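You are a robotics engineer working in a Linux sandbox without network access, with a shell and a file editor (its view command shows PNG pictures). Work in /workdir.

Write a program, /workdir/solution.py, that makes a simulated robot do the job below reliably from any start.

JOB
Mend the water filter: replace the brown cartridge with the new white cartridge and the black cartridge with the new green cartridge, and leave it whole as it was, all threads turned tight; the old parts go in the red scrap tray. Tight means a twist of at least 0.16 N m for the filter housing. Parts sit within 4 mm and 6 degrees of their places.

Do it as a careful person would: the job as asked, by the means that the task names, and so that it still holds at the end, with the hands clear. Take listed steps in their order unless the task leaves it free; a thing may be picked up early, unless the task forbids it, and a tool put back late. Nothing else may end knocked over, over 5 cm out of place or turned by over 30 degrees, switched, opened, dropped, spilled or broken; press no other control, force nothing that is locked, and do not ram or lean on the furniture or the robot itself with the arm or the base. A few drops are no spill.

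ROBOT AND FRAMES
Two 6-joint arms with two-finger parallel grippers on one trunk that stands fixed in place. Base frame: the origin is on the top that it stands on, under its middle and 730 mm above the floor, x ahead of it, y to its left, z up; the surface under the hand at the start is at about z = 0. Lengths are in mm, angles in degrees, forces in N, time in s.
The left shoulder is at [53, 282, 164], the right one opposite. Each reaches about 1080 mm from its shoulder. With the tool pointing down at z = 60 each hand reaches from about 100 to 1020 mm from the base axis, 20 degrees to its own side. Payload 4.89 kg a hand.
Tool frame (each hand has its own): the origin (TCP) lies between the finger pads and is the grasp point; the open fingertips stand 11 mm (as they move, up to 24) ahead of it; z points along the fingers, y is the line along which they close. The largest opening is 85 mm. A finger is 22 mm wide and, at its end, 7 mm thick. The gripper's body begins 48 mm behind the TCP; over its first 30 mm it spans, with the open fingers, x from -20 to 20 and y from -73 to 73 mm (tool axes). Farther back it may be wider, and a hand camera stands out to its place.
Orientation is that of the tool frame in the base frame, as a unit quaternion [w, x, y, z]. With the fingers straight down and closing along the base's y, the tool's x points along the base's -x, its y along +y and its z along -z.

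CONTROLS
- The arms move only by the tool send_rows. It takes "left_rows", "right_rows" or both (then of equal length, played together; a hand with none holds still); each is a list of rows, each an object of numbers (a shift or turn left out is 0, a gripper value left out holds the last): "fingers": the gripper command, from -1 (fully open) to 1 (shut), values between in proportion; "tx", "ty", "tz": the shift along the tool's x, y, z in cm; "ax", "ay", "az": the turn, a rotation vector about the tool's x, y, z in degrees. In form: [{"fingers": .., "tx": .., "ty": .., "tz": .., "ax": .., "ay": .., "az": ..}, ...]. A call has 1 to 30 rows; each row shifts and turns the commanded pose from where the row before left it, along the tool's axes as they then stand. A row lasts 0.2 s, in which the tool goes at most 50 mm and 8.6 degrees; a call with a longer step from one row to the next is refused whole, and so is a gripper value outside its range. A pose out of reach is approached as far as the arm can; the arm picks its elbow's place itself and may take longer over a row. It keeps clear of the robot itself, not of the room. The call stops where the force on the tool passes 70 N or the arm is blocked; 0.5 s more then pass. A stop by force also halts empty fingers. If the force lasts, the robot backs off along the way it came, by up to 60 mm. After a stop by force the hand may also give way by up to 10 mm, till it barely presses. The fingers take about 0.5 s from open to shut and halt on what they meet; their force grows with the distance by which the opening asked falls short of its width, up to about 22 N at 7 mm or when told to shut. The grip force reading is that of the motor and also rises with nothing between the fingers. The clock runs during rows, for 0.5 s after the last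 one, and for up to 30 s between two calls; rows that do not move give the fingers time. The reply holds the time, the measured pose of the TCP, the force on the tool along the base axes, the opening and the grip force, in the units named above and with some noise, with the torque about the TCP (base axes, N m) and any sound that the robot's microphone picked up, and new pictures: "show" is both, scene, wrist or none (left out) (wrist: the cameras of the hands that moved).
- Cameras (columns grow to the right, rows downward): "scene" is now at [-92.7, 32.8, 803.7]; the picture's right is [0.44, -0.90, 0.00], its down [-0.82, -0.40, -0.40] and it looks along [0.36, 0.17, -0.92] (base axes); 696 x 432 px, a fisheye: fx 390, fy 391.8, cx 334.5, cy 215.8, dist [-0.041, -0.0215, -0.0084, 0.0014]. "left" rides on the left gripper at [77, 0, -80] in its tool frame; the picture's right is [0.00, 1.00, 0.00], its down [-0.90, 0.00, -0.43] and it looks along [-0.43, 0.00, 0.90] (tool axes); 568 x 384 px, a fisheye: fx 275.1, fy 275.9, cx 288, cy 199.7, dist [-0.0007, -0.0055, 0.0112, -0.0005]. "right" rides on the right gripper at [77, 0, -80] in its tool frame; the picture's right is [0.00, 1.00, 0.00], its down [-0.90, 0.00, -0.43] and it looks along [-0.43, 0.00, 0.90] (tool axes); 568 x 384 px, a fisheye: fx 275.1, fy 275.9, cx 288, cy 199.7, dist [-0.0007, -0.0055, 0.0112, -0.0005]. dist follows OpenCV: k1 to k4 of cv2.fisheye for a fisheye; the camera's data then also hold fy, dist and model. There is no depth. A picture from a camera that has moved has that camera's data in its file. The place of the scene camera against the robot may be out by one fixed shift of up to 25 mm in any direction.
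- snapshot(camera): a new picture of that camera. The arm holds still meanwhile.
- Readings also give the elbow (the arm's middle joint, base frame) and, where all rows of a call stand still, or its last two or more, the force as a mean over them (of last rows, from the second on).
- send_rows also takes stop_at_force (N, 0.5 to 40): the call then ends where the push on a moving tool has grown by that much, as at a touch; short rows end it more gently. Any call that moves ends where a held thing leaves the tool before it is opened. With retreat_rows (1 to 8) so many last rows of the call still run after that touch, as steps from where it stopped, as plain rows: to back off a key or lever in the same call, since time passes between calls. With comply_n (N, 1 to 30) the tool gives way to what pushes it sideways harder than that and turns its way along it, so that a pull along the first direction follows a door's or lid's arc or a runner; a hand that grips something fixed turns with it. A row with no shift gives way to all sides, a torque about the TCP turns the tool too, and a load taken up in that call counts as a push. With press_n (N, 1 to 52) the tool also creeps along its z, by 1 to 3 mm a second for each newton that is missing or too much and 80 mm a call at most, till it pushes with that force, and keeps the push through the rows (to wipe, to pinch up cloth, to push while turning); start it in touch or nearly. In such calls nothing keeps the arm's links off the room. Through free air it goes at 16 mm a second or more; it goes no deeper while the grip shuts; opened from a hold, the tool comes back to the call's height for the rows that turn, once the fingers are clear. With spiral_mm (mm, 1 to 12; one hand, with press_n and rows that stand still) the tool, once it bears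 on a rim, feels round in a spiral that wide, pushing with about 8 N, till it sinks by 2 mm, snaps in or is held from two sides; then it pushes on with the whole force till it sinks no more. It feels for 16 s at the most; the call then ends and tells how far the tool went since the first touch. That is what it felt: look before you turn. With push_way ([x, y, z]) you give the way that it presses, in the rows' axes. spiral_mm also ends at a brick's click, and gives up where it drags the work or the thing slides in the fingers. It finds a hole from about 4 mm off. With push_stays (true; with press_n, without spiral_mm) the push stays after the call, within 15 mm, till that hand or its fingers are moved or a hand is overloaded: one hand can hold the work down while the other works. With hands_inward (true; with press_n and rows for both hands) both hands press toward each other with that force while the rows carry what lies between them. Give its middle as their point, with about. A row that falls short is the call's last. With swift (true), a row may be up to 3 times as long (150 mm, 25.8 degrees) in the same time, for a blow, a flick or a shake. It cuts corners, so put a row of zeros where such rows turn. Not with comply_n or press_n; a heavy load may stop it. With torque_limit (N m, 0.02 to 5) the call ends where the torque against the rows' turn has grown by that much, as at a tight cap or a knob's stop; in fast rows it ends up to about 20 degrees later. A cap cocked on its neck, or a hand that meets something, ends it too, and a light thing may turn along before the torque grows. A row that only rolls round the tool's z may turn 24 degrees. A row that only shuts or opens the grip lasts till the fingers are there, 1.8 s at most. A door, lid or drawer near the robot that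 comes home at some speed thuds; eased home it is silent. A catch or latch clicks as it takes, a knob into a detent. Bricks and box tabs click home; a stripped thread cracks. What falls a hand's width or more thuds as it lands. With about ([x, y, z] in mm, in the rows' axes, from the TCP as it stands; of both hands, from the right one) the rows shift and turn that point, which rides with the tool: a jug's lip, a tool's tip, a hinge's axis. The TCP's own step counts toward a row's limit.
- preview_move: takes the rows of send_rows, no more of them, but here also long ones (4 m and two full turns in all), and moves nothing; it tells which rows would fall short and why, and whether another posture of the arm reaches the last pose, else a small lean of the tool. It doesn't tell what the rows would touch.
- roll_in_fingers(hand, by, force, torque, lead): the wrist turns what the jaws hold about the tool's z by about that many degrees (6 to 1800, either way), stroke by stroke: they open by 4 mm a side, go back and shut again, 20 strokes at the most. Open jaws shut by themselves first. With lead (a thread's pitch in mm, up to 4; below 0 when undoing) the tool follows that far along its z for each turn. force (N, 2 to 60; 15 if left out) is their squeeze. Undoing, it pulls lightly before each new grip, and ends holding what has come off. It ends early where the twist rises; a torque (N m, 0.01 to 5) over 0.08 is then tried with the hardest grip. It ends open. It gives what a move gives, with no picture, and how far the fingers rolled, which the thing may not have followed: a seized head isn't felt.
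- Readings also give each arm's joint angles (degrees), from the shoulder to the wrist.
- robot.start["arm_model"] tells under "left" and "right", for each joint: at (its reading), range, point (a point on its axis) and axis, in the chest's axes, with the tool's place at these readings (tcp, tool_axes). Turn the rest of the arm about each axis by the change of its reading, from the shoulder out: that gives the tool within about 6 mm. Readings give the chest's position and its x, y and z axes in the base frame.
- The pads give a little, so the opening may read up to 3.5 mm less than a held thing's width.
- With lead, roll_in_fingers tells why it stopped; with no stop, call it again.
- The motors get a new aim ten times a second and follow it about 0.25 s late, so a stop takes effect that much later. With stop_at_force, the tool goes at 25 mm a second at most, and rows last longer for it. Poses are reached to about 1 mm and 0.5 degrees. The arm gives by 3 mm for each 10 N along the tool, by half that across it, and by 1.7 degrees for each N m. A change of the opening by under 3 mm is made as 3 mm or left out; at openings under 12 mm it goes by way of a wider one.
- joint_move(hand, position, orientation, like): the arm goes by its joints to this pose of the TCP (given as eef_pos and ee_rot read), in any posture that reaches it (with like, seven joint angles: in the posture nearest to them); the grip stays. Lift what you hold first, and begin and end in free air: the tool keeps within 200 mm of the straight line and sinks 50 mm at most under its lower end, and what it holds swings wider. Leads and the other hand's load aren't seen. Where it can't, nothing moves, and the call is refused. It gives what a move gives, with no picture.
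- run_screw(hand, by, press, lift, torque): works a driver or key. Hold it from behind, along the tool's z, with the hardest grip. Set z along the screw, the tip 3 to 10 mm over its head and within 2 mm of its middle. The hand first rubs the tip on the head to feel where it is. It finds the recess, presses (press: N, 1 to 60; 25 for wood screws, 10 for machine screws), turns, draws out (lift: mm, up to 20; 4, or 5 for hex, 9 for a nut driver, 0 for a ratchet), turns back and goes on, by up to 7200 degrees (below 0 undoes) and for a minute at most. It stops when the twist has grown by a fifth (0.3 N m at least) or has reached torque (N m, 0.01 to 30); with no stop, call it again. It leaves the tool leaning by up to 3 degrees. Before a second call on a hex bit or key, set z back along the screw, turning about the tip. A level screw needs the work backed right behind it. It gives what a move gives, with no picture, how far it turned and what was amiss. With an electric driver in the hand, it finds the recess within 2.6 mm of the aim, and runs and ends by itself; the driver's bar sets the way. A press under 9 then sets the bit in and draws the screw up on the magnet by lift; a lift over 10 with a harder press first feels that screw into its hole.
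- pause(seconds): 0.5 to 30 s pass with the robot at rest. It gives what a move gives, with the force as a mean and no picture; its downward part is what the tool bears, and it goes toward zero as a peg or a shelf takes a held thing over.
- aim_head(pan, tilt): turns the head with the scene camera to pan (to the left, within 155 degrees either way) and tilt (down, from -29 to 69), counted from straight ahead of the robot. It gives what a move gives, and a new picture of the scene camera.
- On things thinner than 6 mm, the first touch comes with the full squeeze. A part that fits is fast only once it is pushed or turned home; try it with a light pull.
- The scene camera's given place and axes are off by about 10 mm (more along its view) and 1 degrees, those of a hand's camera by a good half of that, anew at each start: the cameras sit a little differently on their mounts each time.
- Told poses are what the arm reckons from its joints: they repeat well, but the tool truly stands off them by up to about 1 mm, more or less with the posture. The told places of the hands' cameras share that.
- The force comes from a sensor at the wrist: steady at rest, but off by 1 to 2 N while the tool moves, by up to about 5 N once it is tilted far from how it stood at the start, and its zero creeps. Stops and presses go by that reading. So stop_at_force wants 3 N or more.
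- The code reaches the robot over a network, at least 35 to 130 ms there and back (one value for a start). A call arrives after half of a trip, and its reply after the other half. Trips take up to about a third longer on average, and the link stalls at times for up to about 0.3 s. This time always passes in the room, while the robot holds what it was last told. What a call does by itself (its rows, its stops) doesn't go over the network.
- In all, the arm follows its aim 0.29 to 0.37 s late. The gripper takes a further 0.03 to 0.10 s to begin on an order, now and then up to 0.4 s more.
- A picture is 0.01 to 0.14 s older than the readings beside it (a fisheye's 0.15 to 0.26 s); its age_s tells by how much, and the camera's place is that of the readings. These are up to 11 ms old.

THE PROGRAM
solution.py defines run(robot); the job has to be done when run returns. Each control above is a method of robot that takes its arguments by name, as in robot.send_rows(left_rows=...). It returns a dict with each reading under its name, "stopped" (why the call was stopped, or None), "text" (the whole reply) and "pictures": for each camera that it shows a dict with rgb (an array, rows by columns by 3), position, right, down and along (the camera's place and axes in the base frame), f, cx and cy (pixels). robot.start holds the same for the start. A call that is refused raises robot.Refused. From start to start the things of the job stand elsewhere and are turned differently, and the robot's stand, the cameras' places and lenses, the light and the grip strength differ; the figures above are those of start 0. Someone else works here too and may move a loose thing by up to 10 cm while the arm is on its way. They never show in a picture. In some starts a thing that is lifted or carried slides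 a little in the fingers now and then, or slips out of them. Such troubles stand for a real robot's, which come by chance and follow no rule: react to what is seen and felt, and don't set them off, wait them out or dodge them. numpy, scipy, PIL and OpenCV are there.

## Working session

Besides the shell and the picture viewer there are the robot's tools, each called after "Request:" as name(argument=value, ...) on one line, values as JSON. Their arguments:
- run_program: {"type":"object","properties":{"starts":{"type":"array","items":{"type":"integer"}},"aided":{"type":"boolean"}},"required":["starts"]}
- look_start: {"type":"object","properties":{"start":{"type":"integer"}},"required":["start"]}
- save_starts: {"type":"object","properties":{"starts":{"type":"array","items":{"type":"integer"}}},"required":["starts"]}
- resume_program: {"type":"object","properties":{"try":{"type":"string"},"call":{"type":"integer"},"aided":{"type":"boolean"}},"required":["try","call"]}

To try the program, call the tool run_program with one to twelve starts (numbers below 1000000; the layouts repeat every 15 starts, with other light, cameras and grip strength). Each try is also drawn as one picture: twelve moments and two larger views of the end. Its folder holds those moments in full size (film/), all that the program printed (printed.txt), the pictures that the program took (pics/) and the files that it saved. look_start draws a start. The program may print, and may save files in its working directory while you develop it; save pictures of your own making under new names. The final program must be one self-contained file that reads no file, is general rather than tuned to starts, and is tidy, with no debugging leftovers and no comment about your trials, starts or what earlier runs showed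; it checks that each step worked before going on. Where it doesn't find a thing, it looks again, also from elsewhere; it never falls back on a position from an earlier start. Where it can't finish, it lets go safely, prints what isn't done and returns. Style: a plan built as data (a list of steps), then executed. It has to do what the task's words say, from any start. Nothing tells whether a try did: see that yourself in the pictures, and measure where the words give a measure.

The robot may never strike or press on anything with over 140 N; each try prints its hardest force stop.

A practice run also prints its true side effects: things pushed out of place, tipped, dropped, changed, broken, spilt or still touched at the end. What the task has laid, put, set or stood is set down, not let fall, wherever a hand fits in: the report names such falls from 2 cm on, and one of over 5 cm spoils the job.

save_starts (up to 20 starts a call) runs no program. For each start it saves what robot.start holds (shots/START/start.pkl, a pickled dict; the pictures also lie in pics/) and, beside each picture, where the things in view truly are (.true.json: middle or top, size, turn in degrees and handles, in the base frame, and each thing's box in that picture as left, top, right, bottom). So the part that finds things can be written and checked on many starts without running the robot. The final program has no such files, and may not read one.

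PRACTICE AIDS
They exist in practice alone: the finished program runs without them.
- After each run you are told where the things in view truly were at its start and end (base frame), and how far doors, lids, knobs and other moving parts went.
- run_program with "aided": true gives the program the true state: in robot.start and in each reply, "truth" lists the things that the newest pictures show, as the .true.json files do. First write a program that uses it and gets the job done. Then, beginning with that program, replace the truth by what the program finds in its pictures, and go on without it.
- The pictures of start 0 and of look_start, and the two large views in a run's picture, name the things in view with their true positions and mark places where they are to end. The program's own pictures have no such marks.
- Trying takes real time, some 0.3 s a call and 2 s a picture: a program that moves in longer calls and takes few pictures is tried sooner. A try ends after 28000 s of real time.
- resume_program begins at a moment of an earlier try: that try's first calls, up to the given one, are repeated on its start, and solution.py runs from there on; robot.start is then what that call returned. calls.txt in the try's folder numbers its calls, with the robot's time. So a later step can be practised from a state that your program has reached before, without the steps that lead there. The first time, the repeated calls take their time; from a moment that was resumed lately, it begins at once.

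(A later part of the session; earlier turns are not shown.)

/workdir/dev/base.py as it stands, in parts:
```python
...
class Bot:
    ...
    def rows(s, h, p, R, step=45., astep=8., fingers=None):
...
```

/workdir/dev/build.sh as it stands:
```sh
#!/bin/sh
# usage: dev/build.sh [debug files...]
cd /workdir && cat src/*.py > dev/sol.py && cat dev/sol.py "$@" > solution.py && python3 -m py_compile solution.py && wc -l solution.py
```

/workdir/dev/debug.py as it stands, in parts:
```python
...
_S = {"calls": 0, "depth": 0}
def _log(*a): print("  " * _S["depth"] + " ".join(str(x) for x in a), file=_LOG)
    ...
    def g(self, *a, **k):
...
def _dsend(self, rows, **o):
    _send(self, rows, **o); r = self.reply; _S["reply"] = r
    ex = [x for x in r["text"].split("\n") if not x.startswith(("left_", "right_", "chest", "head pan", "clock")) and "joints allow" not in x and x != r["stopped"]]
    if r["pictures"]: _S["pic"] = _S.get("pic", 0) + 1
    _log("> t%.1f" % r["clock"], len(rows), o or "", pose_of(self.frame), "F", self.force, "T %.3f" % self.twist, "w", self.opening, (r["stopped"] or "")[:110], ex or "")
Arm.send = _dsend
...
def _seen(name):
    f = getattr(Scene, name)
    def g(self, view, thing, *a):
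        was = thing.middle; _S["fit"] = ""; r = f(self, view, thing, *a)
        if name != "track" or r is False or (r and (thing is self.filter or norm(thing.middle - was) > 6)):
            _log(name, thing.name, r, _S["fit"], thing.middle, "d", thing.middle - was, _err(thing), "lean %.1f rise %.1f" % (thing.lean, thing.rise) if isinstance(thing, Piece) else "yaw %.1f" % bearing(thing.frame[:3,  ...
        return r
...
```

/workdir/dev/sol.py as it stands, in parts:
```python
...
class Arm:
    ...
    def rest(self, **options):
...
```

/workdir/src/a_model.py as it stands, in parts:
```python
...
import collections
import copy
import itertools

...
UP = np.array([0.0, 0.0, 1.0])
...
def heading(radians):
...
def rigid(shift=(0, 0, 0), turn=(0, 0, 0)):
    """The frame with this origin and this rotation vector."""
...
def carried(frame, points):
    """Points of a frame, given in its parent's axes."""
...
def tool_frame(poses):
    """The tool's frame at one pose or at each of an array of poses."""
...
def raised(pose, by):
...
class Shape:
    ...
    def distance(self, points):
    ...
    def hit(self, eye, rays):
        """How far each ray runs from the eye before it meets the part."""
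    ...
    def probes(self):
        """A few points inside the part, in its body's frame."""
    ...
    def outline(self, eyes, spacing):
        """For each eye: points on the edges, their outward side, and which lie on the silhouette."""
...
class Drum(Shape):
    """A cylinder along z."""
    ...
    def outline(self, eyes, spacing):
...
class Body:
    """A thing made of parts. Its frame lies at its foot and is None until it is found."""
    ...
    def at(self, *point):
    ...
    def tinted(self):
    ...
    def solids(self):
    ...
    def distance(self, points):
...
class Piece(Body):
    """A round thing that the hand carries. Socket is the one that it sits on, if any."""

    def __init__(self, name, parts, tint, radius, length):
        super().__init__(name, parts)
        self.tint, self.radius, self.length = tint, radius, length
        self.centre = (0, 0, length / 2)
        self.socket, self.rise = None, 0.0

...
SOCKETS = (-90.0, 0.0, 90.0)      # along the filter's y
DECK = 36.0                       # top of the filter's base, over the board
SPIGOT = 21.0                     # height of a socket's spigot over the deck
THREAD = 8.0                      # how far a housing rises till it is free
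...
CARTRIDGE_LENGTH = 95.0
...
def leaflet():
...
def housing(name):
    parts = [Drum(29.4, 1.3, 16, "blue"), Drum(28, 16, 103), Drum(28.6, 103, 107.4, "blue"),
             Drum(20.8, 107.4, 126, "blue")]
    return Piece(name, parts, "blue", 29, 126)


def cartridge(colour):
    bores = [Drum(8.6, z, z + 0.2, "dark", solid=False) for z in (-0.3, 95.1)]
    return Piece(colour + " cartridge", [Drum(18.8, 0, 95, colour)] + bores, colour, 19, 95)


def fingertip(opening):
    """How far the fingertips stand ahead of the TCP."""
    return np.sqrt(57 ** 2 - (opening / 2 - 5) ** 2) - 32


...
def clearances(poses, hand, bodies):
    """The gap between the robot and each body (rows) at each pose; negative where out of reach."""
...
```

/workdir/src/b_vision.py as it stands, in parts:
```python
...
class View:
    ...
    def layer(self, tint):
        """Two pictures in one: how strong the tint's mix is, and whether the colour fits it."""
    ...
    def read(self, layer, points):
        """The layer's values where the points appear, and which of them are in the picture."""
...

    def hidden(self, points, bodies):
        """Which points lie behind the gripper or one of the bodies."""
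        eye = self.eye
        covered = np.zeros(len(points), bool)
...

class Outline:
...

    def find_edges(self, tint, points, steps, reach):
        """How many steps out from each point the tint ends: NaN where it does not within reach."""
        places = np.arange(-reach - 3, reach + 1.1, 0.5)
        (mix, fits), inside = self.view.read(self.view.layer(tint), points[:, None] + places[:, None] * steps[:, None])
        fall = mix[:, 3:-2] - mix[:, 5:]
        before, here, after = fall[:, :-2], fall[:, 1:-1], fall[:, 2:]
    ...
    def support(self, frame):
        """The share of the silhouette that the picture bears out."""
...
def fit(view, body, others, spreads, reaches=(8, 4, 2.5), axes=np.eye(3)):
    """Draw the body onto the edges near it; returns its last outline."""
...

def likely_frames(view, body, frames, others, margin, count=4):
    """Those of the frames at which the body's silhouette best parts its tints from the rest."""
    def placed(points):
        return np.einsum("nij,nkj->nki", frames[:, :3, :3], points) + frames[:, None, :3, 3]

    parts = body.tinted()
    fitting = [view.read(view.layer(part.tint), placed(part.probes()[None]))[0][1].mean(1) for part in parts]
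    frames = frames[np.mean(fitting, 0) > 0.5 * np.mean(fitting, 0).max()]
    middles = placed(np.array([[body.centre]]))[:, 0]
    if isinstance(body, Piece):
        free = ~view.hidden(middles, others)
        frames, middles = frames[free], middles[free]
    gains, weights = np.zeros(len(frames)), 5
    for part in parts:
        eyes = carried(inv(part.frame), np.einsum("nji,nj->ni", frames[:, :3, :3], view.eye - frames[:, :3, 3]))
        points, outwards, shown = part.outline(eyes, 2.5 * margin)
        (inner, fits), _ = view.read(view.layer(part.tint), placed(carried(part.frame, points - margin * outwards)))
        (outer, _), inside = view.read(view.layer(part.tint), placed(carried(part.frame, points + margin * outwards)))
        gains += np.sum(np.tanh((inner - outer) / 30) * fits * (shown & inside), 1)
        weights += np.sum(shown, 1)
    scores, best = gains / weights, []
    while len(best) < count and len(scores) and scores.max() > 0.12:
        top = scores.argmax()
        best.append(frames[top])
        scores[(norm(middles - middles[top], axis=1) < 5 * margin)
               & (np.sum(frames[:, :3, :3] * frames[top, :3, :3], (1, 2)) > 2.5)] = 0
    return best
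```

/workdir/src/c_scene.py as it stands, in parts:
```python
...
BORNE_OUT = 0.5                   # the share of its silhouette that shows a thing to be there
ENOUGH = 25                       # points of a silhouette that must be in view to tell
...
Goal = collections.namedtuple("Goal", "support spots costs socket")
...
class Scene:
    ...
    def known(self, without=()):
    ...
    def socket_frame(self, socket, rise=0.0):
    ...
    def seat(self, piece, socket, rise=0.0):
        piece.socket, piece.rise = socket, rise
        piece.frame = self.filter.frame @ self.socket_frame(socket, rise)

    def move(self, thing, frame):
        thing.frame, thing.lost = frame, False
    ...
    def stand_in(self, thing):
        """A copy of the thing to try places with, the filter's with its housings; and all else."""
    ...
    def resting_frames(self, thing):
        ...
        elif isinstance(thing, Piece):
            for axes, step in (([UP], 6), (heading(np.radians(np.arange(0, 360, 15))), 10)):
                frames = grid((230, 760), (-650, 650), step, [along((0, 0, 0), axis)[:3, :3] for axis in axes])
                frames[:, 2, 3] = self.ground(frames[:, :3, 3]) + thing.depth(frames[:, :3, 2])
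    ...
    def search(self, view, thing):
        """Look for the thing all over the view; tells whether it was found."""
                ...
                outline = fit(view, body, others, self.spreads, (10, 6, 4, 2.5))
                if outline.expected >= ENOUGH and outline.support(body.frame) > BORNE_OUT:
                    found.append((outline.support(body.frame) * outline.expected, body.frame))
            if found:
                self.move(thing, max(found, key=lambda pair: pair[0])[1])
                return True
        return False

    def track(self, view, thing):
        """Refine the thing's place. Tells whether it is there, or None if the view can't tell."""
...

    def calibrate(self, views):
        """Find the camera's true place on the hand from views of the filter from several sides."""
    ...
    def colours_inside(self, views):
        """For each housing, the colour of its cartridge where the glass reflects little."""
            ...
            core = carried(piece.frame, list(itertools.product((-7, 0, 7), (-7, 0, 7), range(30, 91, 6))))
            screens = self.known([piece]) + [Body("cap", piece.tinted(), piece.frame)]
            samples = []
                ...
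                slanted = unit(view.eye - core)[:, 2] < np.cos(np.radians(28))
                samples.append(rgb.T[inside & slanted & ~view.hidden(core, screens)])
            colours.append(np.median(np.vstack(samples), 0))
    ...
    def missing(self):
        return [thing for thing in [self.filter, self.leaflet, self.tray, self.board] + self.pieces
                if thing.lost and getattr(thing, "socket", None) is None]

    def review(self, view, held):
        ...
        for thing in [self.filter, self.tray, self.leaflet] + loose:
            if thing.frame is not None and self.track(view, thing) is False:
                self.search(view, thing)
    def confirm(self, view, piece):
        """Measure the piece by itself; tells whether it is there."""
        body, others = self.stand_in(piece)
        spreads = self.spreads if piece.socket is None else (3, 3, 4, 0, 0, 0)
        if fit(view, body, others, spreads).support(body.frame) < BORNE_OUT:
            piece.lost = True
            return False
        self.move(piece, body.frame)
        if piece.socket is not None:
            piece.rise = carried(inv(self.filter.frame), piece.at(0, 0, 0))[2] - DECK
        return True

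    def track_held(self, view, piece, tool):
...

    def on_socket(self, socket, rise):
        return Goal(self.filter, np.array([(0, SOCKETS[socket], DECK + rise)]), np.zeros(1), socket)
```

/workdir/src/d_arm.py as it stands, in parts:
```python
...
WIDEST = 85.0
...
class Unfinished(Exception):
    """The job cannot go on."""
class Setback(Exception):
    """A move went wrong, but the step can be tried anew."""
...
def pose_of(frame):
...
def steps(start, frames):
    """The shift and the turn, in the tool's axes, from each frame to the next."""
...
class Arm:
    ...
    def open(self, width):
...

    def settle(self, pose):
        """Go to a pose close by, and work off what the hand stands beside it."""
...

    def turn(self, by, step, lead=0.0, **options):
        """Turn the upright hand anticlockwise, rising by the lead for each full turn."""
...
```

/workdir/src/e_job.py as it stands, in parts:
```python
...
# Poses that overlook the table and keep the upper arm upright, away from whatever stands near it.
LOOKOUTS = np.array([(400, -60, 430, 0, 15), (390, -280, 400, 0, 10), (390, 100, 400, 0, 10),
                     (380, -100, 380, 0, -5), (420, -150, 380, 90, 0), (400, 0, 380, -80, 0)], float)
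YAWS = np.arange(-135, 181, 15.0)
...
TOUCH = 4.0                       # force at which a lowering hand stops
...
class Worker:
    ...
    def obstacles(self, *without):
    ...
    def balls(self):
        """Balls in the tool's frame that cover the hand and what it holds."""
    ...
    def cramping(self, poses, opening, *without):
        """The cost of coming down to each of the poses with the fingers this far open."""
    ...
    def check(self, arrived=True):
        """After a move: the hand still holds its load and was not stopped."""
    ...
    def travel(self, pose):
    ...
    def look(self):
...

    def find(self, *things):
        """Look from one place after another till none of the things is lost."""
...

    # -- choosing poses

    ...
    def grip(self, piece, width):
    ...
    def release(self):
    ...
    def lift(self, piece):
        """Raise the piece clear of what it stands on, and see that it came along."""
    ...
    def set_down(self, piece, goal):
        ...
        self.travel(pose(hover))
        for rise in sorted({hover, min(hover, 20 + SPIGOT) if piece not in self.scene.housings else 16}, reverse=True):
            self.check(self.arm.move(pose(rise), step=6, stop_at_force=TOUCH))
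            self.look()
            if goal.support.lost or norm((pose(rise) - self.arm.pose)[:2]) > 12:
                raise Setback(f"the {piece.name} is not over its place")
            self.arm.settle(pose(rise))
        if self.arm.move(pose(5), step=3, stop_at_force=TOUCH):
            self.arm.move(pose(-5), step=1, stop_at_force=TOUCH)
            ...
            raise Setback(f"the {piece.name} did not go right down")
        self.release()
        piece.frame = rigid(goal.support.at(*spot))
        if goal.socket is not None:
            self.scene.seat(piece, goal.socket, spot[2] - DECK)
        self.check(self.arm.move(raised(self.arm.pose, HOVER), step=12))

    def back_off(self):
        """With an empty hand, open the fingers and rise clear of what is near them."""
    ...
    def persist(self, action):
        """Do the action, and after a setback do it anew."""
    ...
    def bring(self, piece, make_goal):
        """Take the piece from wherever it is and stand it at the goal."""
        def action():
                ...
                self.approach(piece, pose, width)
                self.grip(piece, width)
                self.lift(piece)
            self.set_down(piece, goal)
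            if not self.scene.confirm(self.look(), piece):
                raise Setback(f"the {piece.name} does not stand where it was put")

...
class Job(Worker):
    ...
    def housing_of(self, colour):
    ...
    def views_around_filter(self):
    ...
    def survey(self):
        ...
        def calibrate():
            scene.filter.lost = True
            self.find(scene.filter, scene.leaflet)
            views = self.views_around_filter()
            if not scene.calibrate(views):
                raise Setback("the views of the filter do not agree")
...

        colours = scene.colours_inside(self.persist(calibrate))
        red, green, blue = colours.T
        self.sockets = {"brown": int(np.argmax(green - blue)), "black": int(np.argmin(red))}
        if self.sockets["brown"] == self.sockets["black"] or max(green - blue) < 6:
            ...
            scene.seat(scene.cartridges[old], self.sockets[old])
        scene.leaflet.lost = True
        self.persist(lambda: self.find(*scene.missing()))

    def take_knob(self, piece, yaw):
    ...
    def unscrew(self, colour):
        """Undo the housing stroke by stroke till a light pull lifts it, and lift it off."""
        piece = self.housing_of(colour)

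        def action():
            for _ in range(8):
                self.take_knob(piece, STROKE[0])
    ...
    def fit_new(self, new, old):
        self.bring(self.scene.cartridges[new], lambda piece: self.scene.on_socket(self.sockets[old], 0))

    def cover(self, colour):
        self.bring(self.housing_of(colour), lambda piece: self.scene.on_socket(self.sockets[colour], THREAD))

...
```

```bash
cd /workdir && python3 - <<'E'
def sub(path, *pairs):
    s=open(path).read()
    for a,b in pairs:
        assert s.count(a)==1, (path, a, s.count(a))
        s=s.replace(a,b)
    open(path,'w').write(s)
open('/workdir/dev/ed.py','w').write('''def sub(path, *pairs):
    s=open('/workdir/'+path).read()
    for a,b in pairs:
        assert s.count(a)==1, (path, a, s.count(a))
        s=s.replace(a,b)
    open('/workdir/'+path,'w').write(s)
def cut(path, a, b, new):
    s=open('/workdir/'+path).read()
    assert s.count(a)==1, (path, a, s.count(a))
    i=s.index(a); j=s.index(b,i+1) if b else len(s)
    open('/workdir/'+path,'w').write(s[:i]+new+s[j:])
''')
import sys; sys.path.insert(0,'dev')
from ed import *
cut('src/a_model.py','def cartridge(colour)','def fingertip','''def cartridge(colour):
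    parts = [Drum(19, 0, 11, colour), Drum(18.25, 11, 84, colour), Drum(19, 84, 95, colour)]
    parts += [Drum(8.6, z, z + 0.2, "dark", solid=False) for z in (-0.3, 95.1)]
    return Piece(colour + " cartridge", parts, 19, CARTRIDGE_LENGTH)


''')
sub('src/a_model.py',('Piece(name, parts, "blue", 29, 126)','Piece(name, parts, 29, 126)'),
 ('def __init__(self, name, parts, tint, radius, length):','def __init__(self, name, parts, radius, length):'),
 ('self.tint, self.radius, self.length = tint, radius, length','self.radius, self.length = radius, length'))
cut('src/b_vision.py','    def hidden(self','    def find_edges','''    def hidden(self, points, bodies, tints=None):
        """Which points lie behind one of the bodies, or, with their tints, merge with one."""
        eye = self.eye
        covered = np.zeros(len(points), bool)
        for body in bodies:
            for part, back in body.solids():
                run = part.hit(carried(back, eye), (points - eye) @ back[:3, :3].T)
                covered |= run < (0.99 if tints is None else np.where(tints == part.tint, np.inf, 0.99))
        return covered


class Outline:
    """The points of a body's silhouette that a view should show, and the edges found near them."""

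    def __init__(self, view, body, others, reach):
        self.view = view
        eye, focus = view.eye, view.lens["f"]
        spacing = max(2.5, 3 * norm(body.middle - eye) / focus)
        found = []
        for part in body.tinted():
            frame = body.frame @ part.frame
            points, outwards, shown = part.outline(carried(inv(frame), [eye]),
                                                   max(spacing, part.half.max() / 20))
            points, outwards = carried(frame, points[shown]), outwards[shown] @ frame[:3, :3].T
            pixels = outwards * norm(points - eye, axis=1, keepdims=True) / focus
            found.append((points, pixels, *self.find_edges(part.tint, points, pixels, reach),
                          np.full(len(points), part.tint)))
        points, pixels, offsets, inside, tints = map(np.concatenate, zip(*found))
        bare = ~view.hidden(points + 2 * pixels, [body], tints)
        clear = (bare & inside & ~view.hidden(points + 2 * pixels, [view.hand] + others, tints)
                 & ~view.hidden(points - 2 * pixels, [view.hand] + others))
        self.expected, self.share_in_view = int(clear.sum()), clear.sum() / max(bare.sum(), 1)
        clear &= np.isfinite(offsets)
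        camera = inv(view.frame)
        self.points = carried(inv(body.frame), points[clear])
        self.edges = carried(camera, (points + offsets[:, None] * pixels)[clear])
        self.slopes = (pixels / np.sum(pixels ** 2, 1, keepdims=True))[clear] @ camera[:3, :3].T

''')
sub('src/b_vision.py',('free = ~view.hidden(middles, others)','free = ~view.hidden(middles, [view.hand] + others)\n        for other in others:\n            free &= other.distance(middles) > body.radius - 4'),
 ('def find_edges(self, tint, points, steps, reach):\n        """How many steps out','def find_edges(self, tint, points, pixels, reach):\n        """How many pixels out'),
 ('''        (mix, fits), inside = self.view.read(self.view.layer(tint), points[:, None] + places[:, None] * steps[:, None])
''','''        lines = points[:, None] + places[:, None] * pixels[:, None]
        (mix, fits), inside = self.view.read(self.view.layer(tint), lines)
'''))
sub('src/c_scene.py',('screens = self.known([piece]) + [Body("cap", piece.tinted(), piece.frame)]','screens = self.known([piece]) + [Body("cap", piece.tinted(), piece.frame)]'),
 ('~view.hidden(core, screens)','~view.hidden(core, [view.hand] + screens)'),
 ('''                if outline.expected >= ENOUGH and outline.support(body.frame) > BORNE_OUT:
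                    found.append((outline.support(body.frame) * outline.expected, body.frame))
''','''                support = outline.support(body.frame)
                whole = support * outline.share_in_view if isinstance(thing, Piece) else support
                if outline.expected >= ENOUGH and whole > BORNE_OUT:
                    found.append((support * outline.expected, body.frame))
'''))
cut('src/c_scene.py','    def track(self','    def calibrate','''    def track(self, view, thing, dead_band=0.0):
        """Refine the thing's place. Tells whether it is there, or None if the view can't tell."""
        body, others = self.stand_in(thing)
        if Outline(view, body, others, 1).expected < ENOUGH:
            return None
        if fit(view, body, others, self.spreads).support(body.frame) < BORNE_OUT:
            return False
        if norm(body.middle - thing.middle) >= dead_band:
            self.move(thing, body.frame)
        return True

''')
sub('src/c_scene.py',('self.track(view, thing) is False','self.track(view, thing, dead_band=8) is False'),
 ('''        body, others = self.stand_in(piece)
        spreads = self.spreads if''','''        if piece.socket is not None:
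            self.track(view, self.filter)
        body, others = self.stand_in(piece)
        spreads = self.spreads if'''))
cut('src/d_arm.py','    def settle(self','    def turn(self','''    def settle(self, pose, point=(0, 0, 0)):
        """Go to a pose close by, and work off most of what a point of the tool stands beside it."""
        self.move(pose, step=10)
        for _ in range(3):
            error = carried(self.frame, point) - carried(tool_frame(pose), point)
            if norm(error[:2]) < 0.6 and abs(error[2]) < 0.9:
                return
            self.aim = rigid(error / 2) @ self.aim
            self.move(pose)

''')
cut('src/e_job.py','    def find(self','    # -- choosing','''    def search(self, views, things):
        for view, thing in itertools.product(views, things):
            if thing.lost:
                self.scene.search(view, thing)

    def find(self, *things):
        """Look from one place after another till none of the things is lost; returns the views."""
        views = []
        for pose in itertools.chain(LOOKOUTS, raised(LOOKOUTS, -90)):
            if any(thing.lost for thing in things) and np.isfinite(self.cramping(pose[None], WIDEST)[0]):
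                self.travel(pose)
                views.append(self.view())
                self.search(views[-1:], things)
        missing = [thing.name for thing in things if thing.lost]
        if missing:
            raise Unfinished("not to be seen: " + ", ".join(missing))
        return views

''')
sub('src/e_job.py',('''            self.find(scene.filter, scene.leaflet)
            views = self.views_around_filter()
''','''            views = self.find(scene.filter, scene.leaflet)[-1:] + self.views_around_filter()
'''),('''        colours = scene.colours_inside(self.persist(calibrate))
        red, green, blue = colours.T
''','''        views = self.persist(calibrate)
        red, green, blue = scene.colours_inside(views).T
'''),('''        scene.leaflet.lost = True
''','''        scene.leaflet.lost = True
        self.search(views, scene.missing())
'''),('''        for rise in sorted({hover, min(hover, 20 + SPIGOT) if piece not in self.scene.housings else 16}, reverse=True):
            self.check(self.arm.move(pose(rise), step=6, stop_at_force=TOUCH))
            self.look()
            if goal.support.lost or norm((pose(rise) - self.arm.pose)[:2]) > 12:
                raise Setback(f"the {piece.name} is not over its place")
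            self.arm.settle(pose(rise))
''','''        for rise in (hover, 18) if hover > 60 else (hover,):
            if rise < hover:
                self.check(self.arm.move(pose(rise), step=6, stop_at_force=TOUCH))
            self.scene.track(self.look(), goal.support)
            if norm((pose(rise) - self.arm.pose)[:2]) > 12:
                raise Setback(f"the {piece.name} is not over its place")
            self.arm.settle(pose(rise), self.in_hand[:3, 3])
'''),('''        self.release()
        self.arm.move(raised(self.arm.pose, max(300 - self.arm.pose[2], 0)), step=15)
''','''        self.release()
        self.back_off()
        with contextlib.suppress(Setback):
            self.travel(LOOKOUTS[0])
'''))
sub('src/a_model.py',('import copy\n','import contextlib\nimport copy\n'))
sub('dev/debug.py',('def g(self, view, thing, *a):','def g(self, view, thing, *a, **k):'),('r = f(self, view, thing, *a)','r = f(self, view, thing, *a, **k)'),('(r and (thing is self.filter or norm(thing.middle - was) > 6))','(r and (not k or norm(thing.middle - was) > 6))'),
('''    if r["pictures"]: _S["pic"] = _S.get("pic", 0) + 1
''','''    _S["calls"] += 1
    if not (ex or r["stopped"] or o or len(rows) > 2 or "fingers" in rows[0] or abs(self.twist) > 0.1 or norm(self.force) > 3): return
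    if o.get("show") and not ex: return _log("> t%.1f" % r["clock"], "picture", pose_of(self.frame))
'''),('(r["stopped"] or "")[:110]','(r["stopped"] or "").split(";")[0].replace("(right hand)", "").replace("the force on the tool changed by as much as was asked", "touch")[:150]'))
E
dev/build.sh dev/debug.py && cd dev && python3 t_vis.py 0 10 11 6 | cut -c1-170
```

```text
1456 solution.py
0 ['filter True 1.3s', 'leaflet True 0.5s'] calib True [-0.16  3.93 -0.41 -0.18 -0.04  0.11 -0.35] 0.8s filter [0.25 0.28 0.  ] -0.25
    scrap tray True 0.7s [1.86 0.12] -0.2 - 99:0.93(1.9) 69:0.91(1.8) 94:0.91(2.3) - 105:0.90(2.4) - 108:0.94(2.3) -
    leaflet True 0.7s [-0.86  0.46] -2.1 - 76:0.68(1.0) 84:0.67(2.3) - 49:0.91(2.3) 36:0.88(9.9) 44:0.84(2.1) 39:0.82(1.7) 48:0.89(1.6)
    board True 1.6s [0.9  0.48] -0.3 51:0.86(2.6) 46:0.86(1.0) - 45:0.86(2.5) 27:0.84(1.3) 55:0.87(1.9) - 34:0.84(1.0) 41:0.85(2.5)
    white cartridge True 1.2s [-1.52  0.15] 0.0 107:0.88(0.7) 75:0.89(1.5) - 80:0.87(1.3) - 83:0.89(1.4) - - 89:0.83(0.3)
    green cartridge True 0.7s [-0.73  0.4 ] 0.0 124:0.91(1.5) 95:0.88(0.8) 92:0.88(0.7) 120:0.89(1.0) 43:0.86(1.1) 115:0.90(0.6) 83:0.88(1.1) 102:0.93(0.6) 108:0.86(1.2)
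    filter 218:0.88(2.0) 267:0.88(0.4) 260:0.89(0.1) 320:0.89(0.5) 264:0.91(0.3) 282:0.84(0.6) 269:0.93(0.3) 318:0.86(0.4) 178:0.81(1.4)
    colours [176. 140. 104.] [58. 61. 72.] [146. 104. 127.]
10 ['filter True 1.1s', 'leaflet True 0.4s'] calib True [  4.95  -5.86 -16.98  -0.47  -0.05  -0.14  -0.39] 0.8s filter [0.39 0.49 0.  ] -0.06
    scrap tray True 0.6s [0.8  1.14] -0.1 46:0.87(1.3) 98:0.93(1.4) 94:0.85(2.2) 105:0.92(0.9) - 104:0.89(2.1) - 111:0.93(1.3) -
    leaflet True 0.5s [ -9.82 -20.37] -4.8 - 75:0.74(22.6) 86:0.87(7.6) - 58:0.91(8.0) 28:0.60(29.0) 44:0.74(21.2) 42:0.86(4.1) 76:0.58(21.1)
    board True 1.4s [0.99 1.36] -0.1 57:0.92(1.2) 49:0.91(1.7) - 50:0.85(2.2) - 58:0.92(1.9) - 46:0.84(1.1) 41:0.89(1.7)
    white cartridge True 1.0s [0.45 0.94] 0.0 110:0.86(1.2) 84:0.73(1.1) 94:0.69(0.3) 103:0.62(1.3) 39:0.24(9.3) 105:0.68(0.9) - 101:0.71(0.7) 97:0.87(0.9)
    green cartridge True 0.7s [0.11 0.7 ] 0.0 65:0.71(0.7) 89:0.89(0.7) 96:0.90(0.5) 114:0.92(0.9) 66:0.87(1.0) 113:0.89(0.6) 94:0.89(1.0) 109:0.92(0.3) 104:0.85(0.8)
    filter 236:0.80(1.1) 259:0.89(0.8) 252:0.89(0.4) 324:0.88(0.6) 265:0.88(0.6) 282:0.87(0.6) 267:0.91(0.6) 318:0.84(0.6) 171:0.78(0.9)
    colours [94. 71. 53.] [47. 49. 54.] [105.  68.  93.]
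11 ['filter True 1.2s', 'leaflet True 0.7s'] calib True [-5.68 -6.16 -5.82 -0.25  0.05  0.14 -0.5 ] 0.7s filter [-0.71  0.52  0.  ] 0.05
    scrap tray True 0.7s [-1.03  1.43] -0.2 48:0.81(0.8) 98:0.93(1.8) 94:0.90(2.0) 94:0.90(1.3) - 104:0.79(4.4) 42:0.81(4.1) 115:0.94(0.8) -
    leaflet True 0.9s [-2.34  4.03] -2.4 - 77:0.72(4.7) 85:0.72(5.9) - 57:0.83(7.7) 29:0.87(11.1) 36:0.88(5.4) 47:0.89(4.8) 73:0.89(4.8)
    board True 1.6s [0.21 0.74] -0.1 57:0.87(0.9) 54:0.86(0.8) - 51:0.86(1.7) 44:0.84(0.2) 57:0.89(1.0) - 44:0.90(2.1) 44:0.84(0.5)
    white cartridge True 1.3s [-0.48  1.17] 0.0 91:0.77(1.4) 77:0.79(1.3) 41:0.74(0.9) 80:0.72(2.3) 33:0.66(2.2) 84:0.80(1.4) - - 89:0.84(0.9)
    green cartridge True 0.7s [-0.71  0.45] 0.0 78:0.73(1.1) 89:0.86(0.8) 103:0.88(0.9) 115:0.89(1.2) 49:0.89(0.9) 113:0.91(0.9) 58:0.82(1.4) 112:0.89(0.6) 106:0.82(0.7)
    filter 237:0.80(1.7) 267:0.87(0.9) 244:0.78(0.5) 327:0.80(0.8) 264:0.84(1.1) 276:0.79(1.0) 287:0.84(0.8) 323:0.78(0.8) 208:0.78(0.9)
    colours [145. 105.  76.] [88. 87. 93.] [158. 101. 129.]
6 ['filter True 1.0s', 'leaflet True 0.5s'] calib True [ 2.95 -0.54  2.18  0.62  0.3   0.15 -0.49] 0.7s filter [-0.09  0.05  0.  ] 0.2
    scrap tray True 0.6s [-0.66  0.44] 0.2 75:0.93(1.8) 100:0.93(0.8) 75:0.75(3.5) 94:0.91(1.5) - 105:0.88(1.9) 43:0.78(3.5) 104:0.93(1.0) -
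    leaflet True 0.7s [-1.01  3.92] -2.5 59:0.77(2.7) 75:0.74(4.0) 84:0.42(15.8) - 50:0.48(8.2) 27:0.58(16.1) 41:0.44(12.3) 32:0.34(14.6) 50:0.43(5.7)
    board True 1.9s [1.41 0.64] 0.0 54:0.83(0.7) 48:0.83(1.6) - 48:0.83(0.6) 46:0.80(1.6) 57:0.85(0.8) 26:0.77(1.2) 40:0.72(2.4) 44:0.82(1.2)
    white cartridge True 1.1s [1.24 0.73] 0.0 88:0.69(1.3) 77:0.82(1.4) 37:0.74(1.6) 54:0.76(2.1) 28:0.61(2.5) 88:0.80(1.2) - 35:0.70(1.0) 87:0.71(1.0)
    green cartridge True 0.6s [0.35 1.64] 0.0 85:0.89(0.7) 55:0.87(1.7) - 30:0.83(1.1) 93:0.92(1.3) 89:0.87(0.7) 130:0.87(1.1) 101:0.88(0.9) 99:0.88(0.4)
    filter 241:0.78(0.6) 262:0.77(0.2) 266:0.71(0.6) 333:0.71(0.1) 269:0.80(0.1) 289:0.71(0.3) 291:0.78(0.1) 323:0.71(0.1) 208:0.72(1.0)
    colours [139. 100.  74.] [79. 74. 72.] [172. 101. 118.]
```

Request:
run_program(starts=[0], aided=true)

```text
start 0: the program ran to its end; ended at 274 s after 94 calls; force stops 0; side effects: none; picture: runs/010_start0/film.png
truly, at the start (base frame, mm): white cartridge middle [592.0, -331.0, 60.0], turned -174.0 degrees; green cartridge middle [461.0, -173.0, 60.0], turned -120.0 degrees; pink cartridge middle [475.0, 125.0, 96.0], turned 90.0 degrees; filter housing middle [475.0, -55.0, 111.0], turned 90.0 degrees; filter housing middle [475.0, 35.0, 111.0], turned 90.0 degrees; filter housing middle [475.0, 125.0, 111.0], turned 90.0 degrees; brown cartridge middle [475.0, -55.0, 96.0], turned 90.0 degrees; black cartridge middle [475.0, 35.0, 96.0], turned 90.0 degrees; purifier scrap top [475.0, 370.0, 16.0], turned 90.0 degrees; red scrap tray middle [475.0, 370.0, 30.0], turned 90.0 degrees; water filter base middle [475.0, 56.0, 75.0], turned 90.0 degrees; grey board middle [475.0, 55.0, 10.0], turned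 90.0 degrees
truly, at the end (base frame, mm): white cartridge middle [592.0, -331.0, 60.0], turned -174.0 degrees; green cartridge middle [461.0, -173.0, 60.0], turned -120.0 degrees; pink cartridge middle [475.0, 125.0, 96.0], turned 90.0 degrees; filter housing middle [431.0, -286.0, 75.0], turned -154.0 degrees; filter housing middle [475.0, 35.0, 111.0], turned 90.0 degrees; filter housing middle [475.0, 125.0, 111.0], turned 90.0 degrees; brown cartridge middle [474.0, -55.0, 96.0], turned 101.0 degrees; black cartridge middle [475.0, 35.0, 96.0], turned 90.0 degrees; purifier scrap top [475.0, 370.0, 16.0], turned 90.0 degrees; water filter base middle [475.0, 56.0, 75.0], turned 90.0 degrees; filter leaflet middle [192.0, 130.0, 133.0], turned 88.0 degrees; grey board middle [475.0, 55.0, 10.0], turned 90.0 degrees
Trying again: the brown cartridge slipped out of the fingers
Could not put the brown cartridge in the scrap tray: not to be seen: brown cartridge.
Not done: put the brown cartridge in the scrap tray; fit the white cartridge; put the housing over the white cartridge; tighten the housing of the white cartridge; unscrew the housing of the black cartridge; stand that housing on the board; put the black cartridge in the scrap tray; fit the green cartridge; put the housing over the green cartridge; tighten the housing of the green cartridge; take the hand clear.
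```

```bash
cd /workdir && sed -n '/put the brown/,$p' runs/010_start0/log.txt | cut -c1-250 | head -50; tail -5 runs/010_start0/calls.txt | cut -c1-200; grep -n "" runs/010_start0/calls.txt | sed -n '60,75p' | cut -c1-160
```

```text
===== put the brown cartridge in the scrap tray t 152.2 cpu 43
BRING brown cartridge method
  FIND
  best_grasp brown cartridge Goal -> ([475.2 -55.4 127.  135.  -15. ], 38) cpu 2.5
  APPROACH brown cartridge [475.2 -55.4 127.  135.  -15. ] 38
    > t156.2 1  [ 431.4 -285.6  199.4 -194.6   -0.1] F [-0.3  0.4 -0.7] T -0.010 w 58.4  
    TRAVEL [475.2 -55.4 182.  135.  -15. ]
      > t158.7 9  [ 474.2  -55.9  182.2 -224.9  -15.1] F [0.1 0.4 0.2] T 0.060 w 58.4  
    > t159.8 picture [ 474.2  -56.   182.2 -224.9  -15.3]
    track scrap tray True n44 s0.88 [477.6 362.3  12. ] d [ 0.6 -8.1  0. ]  yaw -0.8
    track filter True n170 s0.75 [475.1  34.5  12. ] d [-0.7 -0.1  0. ] err [ 0.2 -0.5] tilt 0 yaw 90.0 yaw -0.2
    confirm brown cartridge True n136 s0.83 [474.6 -55.4  96.3] d [-0.6  0.   0.8] err [ 0.6 -0.4  0.3] tilt 0 lean 0.0 rise 0.8
    > t166.8 10 {'stop_at_force': 4.0} [ 474.8  -55.6  128.1 -224.9  -15.3] F [-0.4 -0.3 -0.3] T 0.030 w 58.4  
    > t167.9 picture [ 474.7  -55.6  128.1 -224.9  -15.3]
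    track filter True n160 s0.73 [475.1  34.5  12. ] d [-0. -0.  0.] err [ 0.1 -0.5] tilt 0 yaw 90.0 yaw 0.0
    confirm brown cartridge True n119 s0.75 [474.2 -54.8  96.3] d [-0.5  0.6  0. ] err [0.2 0.2 0.3] tilt 0 lean 0.0 rise 0.8
  GRIP brown cartridge 38
    > t171.0 1  [ 474.4  -54.8  128.  -224.9  -15.3] F [-0.6 -0.3 -0.1] T 0.030 w 37.4  
  LIFT brown cartridge
    > t173.0 6  [ 473.5  -55.1  173.9 -224.9  -15.2] F [ 0.2  0.1 -0.9] T 0.040 w 0.0 stopped in row 6 : the held thing left the tool 
  !! lift Setback the brown cartridge slipped out of the fingers
  BACK_OFF
    RELEASE
      > t175.5 1  [ 473.5  -55.1  173.7 -224.9  -15.2] F [ 0.2  0.1 -1.1] T 0.050 w 58.1  
    > t177.2 5  [ 473.7  -55.2  229.1 -225.   -15. ] F [-0.1  0.2 -0.8] T 0.030 w 58.1  
  FIND brown cartridge
    TRAVEL [400. -60. 430.   0.  15.]
      > t182.1 21  [400.2 -60.5 430.3  -0.1  15.2] F [ 0.9  0.2 -1.3] T 0.030 w 58.1  
    > t183.3 picture [400.3 -60.6 430.2  -0.   15.2]
    search View brown cartridge -> False cpu 4.2
    TRAVEL [ 390. -280.  400.    0.   10.]
      > t190.1 9  [ 390.4 -280.4  400.2   -0.2   10.3] F [ 0.9  0.1 -0.6] T 0.030 w 58.1  
    > t191.2 picture [ 390.5 -280.2  400.2   -0.2   10.3]
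    search View brown cartridge -> False cpu 3.2
    TRAVEL [ 380. -100.  380.    0.   -5.]
      > t196.8 8  [ 380.3 -100.   380.6    0.1   -4.6] F [-0.5 -0.1  0.1] T 0.000 w 58.1  
    > t197.9 picture [ 380.4 -100.1  380.5    0.1   -4.6]
    search View brown cartridge -> False cpu 4.6
    TRAVEL [ 420. -150.  380.   90.    0.]
      > t206.2 15  [ 420.  -150.6  380.2   90.     0. ] F [0.1 0.5 0. ] T 0.000 w 58.1  
    > t207.5 picture [ 420.  -150.6  380.1   90.     0. ]
    search View brown cartridge -> False cpu 2.8
    TRAVEL [400.   0. 380. -80.   0.]
      > t216.0 25  [400.   -0.3 380.3 -79.7  -0.1] F [-0.4 -0.3 -0.4] T 0.010 w 58.1  
    > t217.2 picture [400.1  -0.4 380.4 -79.6  -0.1]
    search View brown cartridge -> False cpu 3.2
    TRAVEL [400. -60. 340.   0.  15.]
      > t223.7 13  [399.9 -60.7 340.2   0.2  14.8] F [ 0.7  0.9 -1. ] T 0.060 w 58.1  
    > t224.8 picture [399.9 -60.6 340.2   0.1  14.8]
    search View brown cartridge -> False cpu 3.6
90 264.7 s send_rows
91 268.8 s send_rows
92 269.9 s send_rows
93 270.8 s send_rows
94 274.1 s send_rows
60:60 163.9 s send_rows
61:61 166.8 s send_rows
62:62 167.9 s send_rows
63:63 169.2 s send_rows
64:64 171.0 s send_rows
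65:65 173.0 s send_rows
66:66 174.1 s send_rows
67:67 175.5 s send_rows
68:68 177.2 s send_rows
69:69 182.1 s send_rows
70:70 183.3 s send_rows
71:71 190.1 s send_rows
72:72 191.2 s send_rows
73:73 196.8 s send_rows
74:74 197.9 s send_rows
75:75 206.2 s send_rows
```

```bash
cd /workdir && sed -n '1,/put the brown/p' runs/010_start0/log.txt | grep -E "False|search|best" | cut -c1-200; ls runs/010_start0/pics | grep right.png | tr '\n' ' '
```

```text
  search View filter -> True cpu 1.2
  search View leaflet -> True cpu 0.7
search View leaflet -> True cpu 0.7
search View scrap tray -> True cpu 0.5
search View board -> True cpu 1.3
search View white cartridge -> False cpu 6.9
search View green cartridge -> True cpu 0.3
search View white cartridge -> False cpu 4.0
search View white cartridge -> False cpu 5.2
search View white cartridge -> False cpu 4.0
search View white cartridge -> False cpu 6.1
  search View white cartridge -> False cpu 7.0
  search View white cartridge -> True cpu 0.8
000_right.png 005_right.png 008_right.png 010_right.png 013_right.png 016_right.png 019_right.png 022_right.png 026_right.png 031_right.png 038_right.png 046_right.png 058_right.png 061_right.png 069_right.png 073_right.png 079_right.png 089_right.png 092_right.png 094_right.png 097_right.png 099_right.png 102_right.png 105_right.png 107_right.png 110_right.png 112_right.png 115_right.png 
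```

```bash
cd /workdir && python3 - <<'E'
import sys; sys.path.insert(0,'dev')
from ed import *
cut('src/b_vision.py','def likely_frames',None,'''def likely_frames(view, body, frames, others, margin, count=4):
    """Those of the frames at which the body's silhouette best parts its tints from the rest."""
    def placed(points):
        return points @ frames[:, :3, :3].transpose(0, 2, 1) + frames[:, None, :3, 3]

    parts = sorted(body.tinted(), key=lambda part: -part.half.prod())
    fitting = view.read(view.layer(parts[0].tint), placed(parts[0].probes()))[0][1].mean(1)
    frames = frames[fitting >= 0.6 * fitting.max()]
    if isinstance(body, Piece):
        middles = placed(np.array([body.centre]))[:, 0]
        free = [other.distance(middles) > body.radius - 4 for other in others]
        frames = frames[np.all(free + [~view.hidden(middles, [view.hand] + others)], 0)]
    gains, weights = np.zeros(len(frames)), np.full(len(frames), 5)
    for part in parts:
        eyes = np.einsum("nji,nj->ni", frames[:, :3, :3], view.eye - frames[:, :3, 3])
        points, outwards, shown = part.outline(carried(inv(part.frame), eyes), 2.5 * margin)
        layer = view.layer(part.tint)
        (inner, fits), _ = view.read(layer, placed(carried(part.frame, points - margin * outwards)))
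        (outer, _), inside = view.read(layer, placed(carried(part.frame, points + margin * outwards)))
        gains = gains + np.sum(np.tanh((inner - outer) / 30) * fits * (shown & inside), 1)
        weights = weights + np.sum(shown, 1)
        order = np.argsort(-gains / weights)[:3000]
        frames, gains, weights = frames[order], gains[order], weights[order]
    frames, best = frames[gains / weights > 0.1], []
    while len(frames) and len(best) < count:
        best.append(frames[0])
        middles = placed(np.array([body.centre]))[:, 0]
        frames = frames[(norm(middles - middles[0], axis=1) > 5 * margin)
                        | (np.sum(frames[:, :3, :3] * frames[0, :3, :3], (1, 2)) < 2.5)]
    return best
''')
sub('src/c_scene.py',('''            for axes, step in (([UP], 6), (heading(np.radians(np.arange(0, 360, 15))), 10)):
''','''            yield self.filter.frame @ np.array([self.socket_frame(k, self.seat_rise(thing))
                                                for k in range(len(SOCKETS))]), 6
            lying = heading(np.radians(np.arange(0, 360 if thing in self.housings else 180, 15)))
            for axes, step in (([UP], 6), (lying, 10)):
'''),('''                self.move(thing, max(found, key=lambda pair: pair[0])[1])
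''','''                self.move(thing, max(found, key=lambda pair: pair[0])[1])
                if isinstance(thing, Piece):
                    self.notice_socket(thing)
'''),('''    def move(self, thing, frame):''','''    def seat_rise(self, piece):
        """How far over the deck the piece's foot rests when it is put on a socket."""
        return THREAD if piece in self.housings else 0.0

    def notice_socket(self, piece):
        foot = carried(inv(self.filter.frame), piece.at(0, 0, 0))
        near = [k for k, y in enumerate(SOCKETS) if np.hypot(foot[0], foot[1] - y) < 6]
        piece.socket = near[0] if near and piece.lean < 6 else None
        piece.rise = foot[2] - DECK

    def move(self, thing, frame):'''),
('''        if piece.socket is not None:
            piece.rise = carried(inv(self.filter.frame), piece.at(0, 0, 0))[2] - DECK
''','''        self.notice_socket(piece)
'''),('''                if thing.lost and getattr(thing, "socket", None) is None]''','''                if thing.lost]'''),
('''        piece.frame = self.filter.frame @ self.socket_frame(socket, rise)
''','''        piece.frame, piece.lost = self.filter.frame @ self.socket_frame(socket, rise), False
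'''),('''            piece.lost = True
''','''            piece.lost, piece.socket = True, None
'''),('''    def on_socket(self, socket, rise):
        return Goal(self.filter, np.array([(0, SOCKETS[socket], DECK + rise)]), np.zeros(1), socket)''','''    def on_socket(self, piece, socket):
        spot = (0, SOCKETS[socket], DECK + self.seat_rise(piece))
        return Goal(self.filter, np.array([spot]), np.zeros(1), socket)'''))
sub('src/e_job.py',('self.scene.on_socket(self.sockets[old], 0)','self.scene.on_socket(piece, self.sockets[old])'),('self.scene.on_socket(self.sockets[colour], THREAD)','self.scene.on_socket(piece, self.sockets[colour])'),
('''        for pose in itertools.chain(LOOKOUTS, raised(LOOKOUTS, -90)):
            if any(thing.lost for thing in things) and np.isfinite(self.cramping(pose[None], WIDEST)[0]):
                self.travel(pose)
                views.append(self.view())
                self.search(views[-1:], things)
''','''        for pose in [None, *LOOKOUTS, *raised(LOOKOUTS, -90)]:
            if not any(thing.lost for thing in things):
                break
            if pose is not None:
                if clearances(pose, self.balls(), self.obstacles()).min() < 10:
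                    continue
                self.travel(pose)
            views.append(self.view())
            self.search(views[-1:], things)
'''),('''np.array([(400, -60, 430, 0, 15), (390, -280, 400, 0, 10), (390, 100, 400, 0, 10),
                     (380, -100, 380, 0, -5), (420''','''np.array([(430, -60, 430, 0, 5), (410, -280, 400, 0, 5), (400, 60, 380, 0, 0),
                     (370, -100, 400, 0, 20), (420'''),
('''        piece = self.housing_of(colour)
        self.lift(piece)
        self.bring(piece, self.scene.on_board)
''','''        self.bring(self.housing_of(colour), self.scene.on_board)
'''),('''                self.grip(piece, width)
                self.lift(piece)
''','''                self.grip(piece, width)
                self.lift(piece)
            elif piece.socket is not None:
                self.lift(piece)
'''),('''        self.search(views, scene.missing())
''','''        self.search(views[:1], scene.missing())
'''))
E
dev/build.sh dev/debug.py && cd dev && python3 t_vis.py 0 10 11 6 | cut -c1-70 | grep -v "^    filter"
```

```text
1476 solution.py
0 ['filter True 1.6s', 'leaflet True 0.2s'] calib True [-0.22  3.97 -0
    scrap tray True 0.4s [1.87 0.53] -0.2 - 106:0.92(1.9) 84:0.89(1.9)
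    leaflet True 0.4s [-1.16  0.54] -2.1 - 76:0.68(1.3) 84:0.90(3.0) -
    board True 0.9s [0.94 0.47] -0.4 51:0.86(2.6) 46:0.86(1.0) - 41:0.
    white cartridge True 0.6s [-1.55 -0.08] 0.0 107:0.88(0.7) 75:0.90(
    green cartridge False 0.2s   
    colours [114. 173. 143.] [176. 140. 105.] [59. 62. 68.]
10 ['filter True 1.0s', 'leaflet True 0.2s'] calib True [  5.08  -5.84
    scrap tray True 0.5s [1.15 1.32] -0.2 56:0.74(1.4) 106:0.91(1.8) 1
    leaflet True 0.4s [-10.22 -19.93] -4.9 - 75:0.74(22.4) 86:0.92(7.4
    board True 1.0s [1.02 1.  ] -0.2 57:0.92(1.3) 50:0.91(1.4) - 46:0.
    white cartridge True 0.6s [-0.04  0.54] 0.0 110:0.88(1.1) 76:0.78(
    green cartridge False 0.3s   
    colours [ 92. 107. 111.] [94. 71. 53.] [47. 49. 53.]
11 ['filter True 1.8s', 'leaflet True 0.3s'] calib False [-5.8  -6.03 
    scrap tray True 0.5s [-0.75  1.86] -0.2 58:0.71(1.8) 106:0.91(2.0)
    leaflet True 0.6s [-2.91  4.77] -2.5 - 77:0.73(5.6) 85:0.84(6.4) -
    board True 0.9s [0.16 0.74] -0.1 57:0.87(1.1) 52:0.82(0.8) - 46:0.
    white cartridge True 0.6s [-0.87  0.83] 0.0 91:0.81(1.3) 77:0.79(1
    green cartridge False 0.3s   
    colours [134. 164. 149.] [146. 105.  75.] [89. 88. 93.]
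6 ['filter True 1.4s', 'leaflet True 0.3s'] calib False [ 2.95 -0.65  
    scrap tray True 0.5s [-1.1  0.6] 0.3 90:0.83(1.6) 108:0.92(1.3) 93
    leaflet True 0.5s [-1.01  3.44] -2.4 59:0.77(3.2) 75:0.74(3.6) 84:
    board True 0.9s [1.61 0.24] 0.1 54:0.83(0.9) 48:0.83(1.6) - 44:0.8
    white cartridge True 0.6s [1.94 0.37] 0.0 86:0.69(1.7) 77:0.83(2.0
    green cartridge True 0.4s [0.91 1.6 ] 0.0 78:0.88(0.9) 54:0.85(1.8
    colours [124. 128. 126.] [139.  99.  74.] [81. 75. 73.]
```

Request:
run_program(starts=[0,1], aided=true)

```text
start 0: the program ran to its end; ended at 224 s after 116 calls; force stops 0; side effects: none; picture: runs/011_start0/film.png
truly, at the start (base frame, mm): white cartridge middle [592.0, -331.0, 60.0], turned -174.0 degrees; green cartridge middle [461.0, -173.0, 60.0], turned -120.0 degrees; pink cartridge middle [475.0, 125.0, 96.0], turned 90.0 degrees; filter housing middle [475.0, -55.0, 111.0], turned 90.0 degrees; filter housing middle [475.0, 35.0, 111.0], turned 90.0 degrees; filter housing middle [475.0, 125.0, 111.0], turned 90.0 degrees; brown cartridge middle [475.0, -55.0, 96.0], turned 90.0 degrees; black cartridge middle [475.0, 35.0, 96.0], turned 90.0 degrees; purifier scrap top [475.0, 370.0, 16.0], turned 90.0 degrees; red scrap tray middle [475.0, 370.0, 30.0], turned 90.0 degrees; water filter base middle [475.0, 56.0, 75.0], turned 90.0 degrees; grey board middle [475.0, 55.0, 10.0], turned 90.0 degrees
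truly, at the end (base frame, mm): white cartridge middle [489.0, -135.0, 53.0], turned -148.0 degrees; green cartridge middle [461.0, -173.0, 60.0], turned -120.0 degrees; pink cartridge middle [475.0, 125.0, 96.0], turned 90.0 degrees; filter housing middle [431.0, -285.0, 75.0], turned -155.0 degrees; filter housing middle [475.0, 35.0, 111.0], turned 90.0 degrees; filter housing middle [475.0, 125.0, 111.0], turned 90.0 degrees; brown cartridge middle [462.0, 357.0, 64.0], turned 94.0 degrees; black cartridge middle [475.0, 35.0, 96.0], turned 90.0 degrees; purifier scrap top [475.0, 370.0, 16.0], turned 90.0 degrees; water filter base middle [475.0, 56.0, 75.0], turned 90.0 degrees; grey board middle [475.0, 55.0, 10.0], turned 90.0 degrees
Trying again: the white cartridge did not go right down
Trying again: the white cartridge did not go right down
Trying again: the white cartridge did not go right down
Trying again: the white cartridge did not go right down
Could not fit the white cartridge: the white cartridge did not go right down.
Not done: fit the white cartridge; put the housing over the white cartridge; tighten the housing of the white cartridge; unscrew the housing of the black cartridge; stand that housing on the board; put the black cartridge in the scrap tray; fit the green cartridge; put the housing over the green cartridge; tighten the housing of the green cartridge; take the hand clear.

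start 1: the program ran to its end; ended at 214 s after 117 calls; force stops 0; side effects: none; picture: runs/011_start1/film.png
truly, at the start (base frame, mm): white cartridge middle [510.0, -181.0, 60.0], turned -112.0 degrees; green cartridge middle [445.0, -237.0, 60.0], turned 92.0 degrees; pink cartridge middle [475.0, 125.0, 96.0], turned 90.0 degrees; filter housing middle [475.0, -55.0, 111.0], turned 90.0 degrees; filter housing middle [475.0, 35.0, 111.0], turned 90.0 degrees; filter housing middle [475.0, 125.0, 111.0], turned 90.0 degrees; brown cartridge middle [475.0, -55.0, 96.0], turned 90.0 degrees; black cartridge middle [475.0, 35.0, 96.0], turned 90.0 degrees; purifier scrap top [475.0, 370.0, 16.0], turned 90.0 degrees; water filter base middle [475.0, 56.0, 75.0], turned 90.0 degrees; red scrap tray middle [475.0, 370.0, 30.0], turned 90.0 degrees; grey board middle [475.0, 55.0, 10.0], turned 90.0 degrees; filter leaflet middle [197.0, -82.0, 133.0], turned 90.0 degrees
truly, at the end (base frame, mm): white cartridge middle [470.0, -137.0, 52.0], turned 120.0 degrees; green cartridge middle [445.0, -237.0, 60.0], turned 92.0 degrees; pink cartridge middle [475.0, 125.0, 96.0], turned 90.0 degrees; filter housing middle [377.0, -312.0, 75.0], turned -169.0 degrees; filter housing middle [475.0, 35.0, 111.0], turned 90.0 degrees; filter housing middle [475.0, 125.0, 111.0], turned 90.0 degrees; brown cartridge middle [434.0, 357.0, 64.0], turned 150.0 degrees; black cartridge middle [475.0, 35.0, 96.0], turned 90.0 degrees; purifier scrap top [475.0, 370.0, 16.0], turned 90.0 degrees; filter leaflet middle [197.0, -82.0, 133.0], turned 90.0 degrees; water filter base middle [475.0, 56.0, 75.0], turned 90.0 degrees; grey board middle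 [475.0, 55.0, 10.0], turned 90.0 degrees
Trying again: the white cartridge did not go right down
Trying again: the white cartridge did not go right down
Trying again: the white cartridge did not go right down
Trying again: the white cartridge did not go right down
Could not fit the white cartridge: the white cartridge did not go right down.
Not done: fit the white cartridge; put the housing over the white cartridge; tighten the housing of the white cartridge; unscrew the housing of the black cartridge; stand that housing on the board; put the black cartridge in the scrap tray; fit the green cartridge; put the housing over the green cartridge; tighten the housing of the green cartridge; take the hand clear.
```

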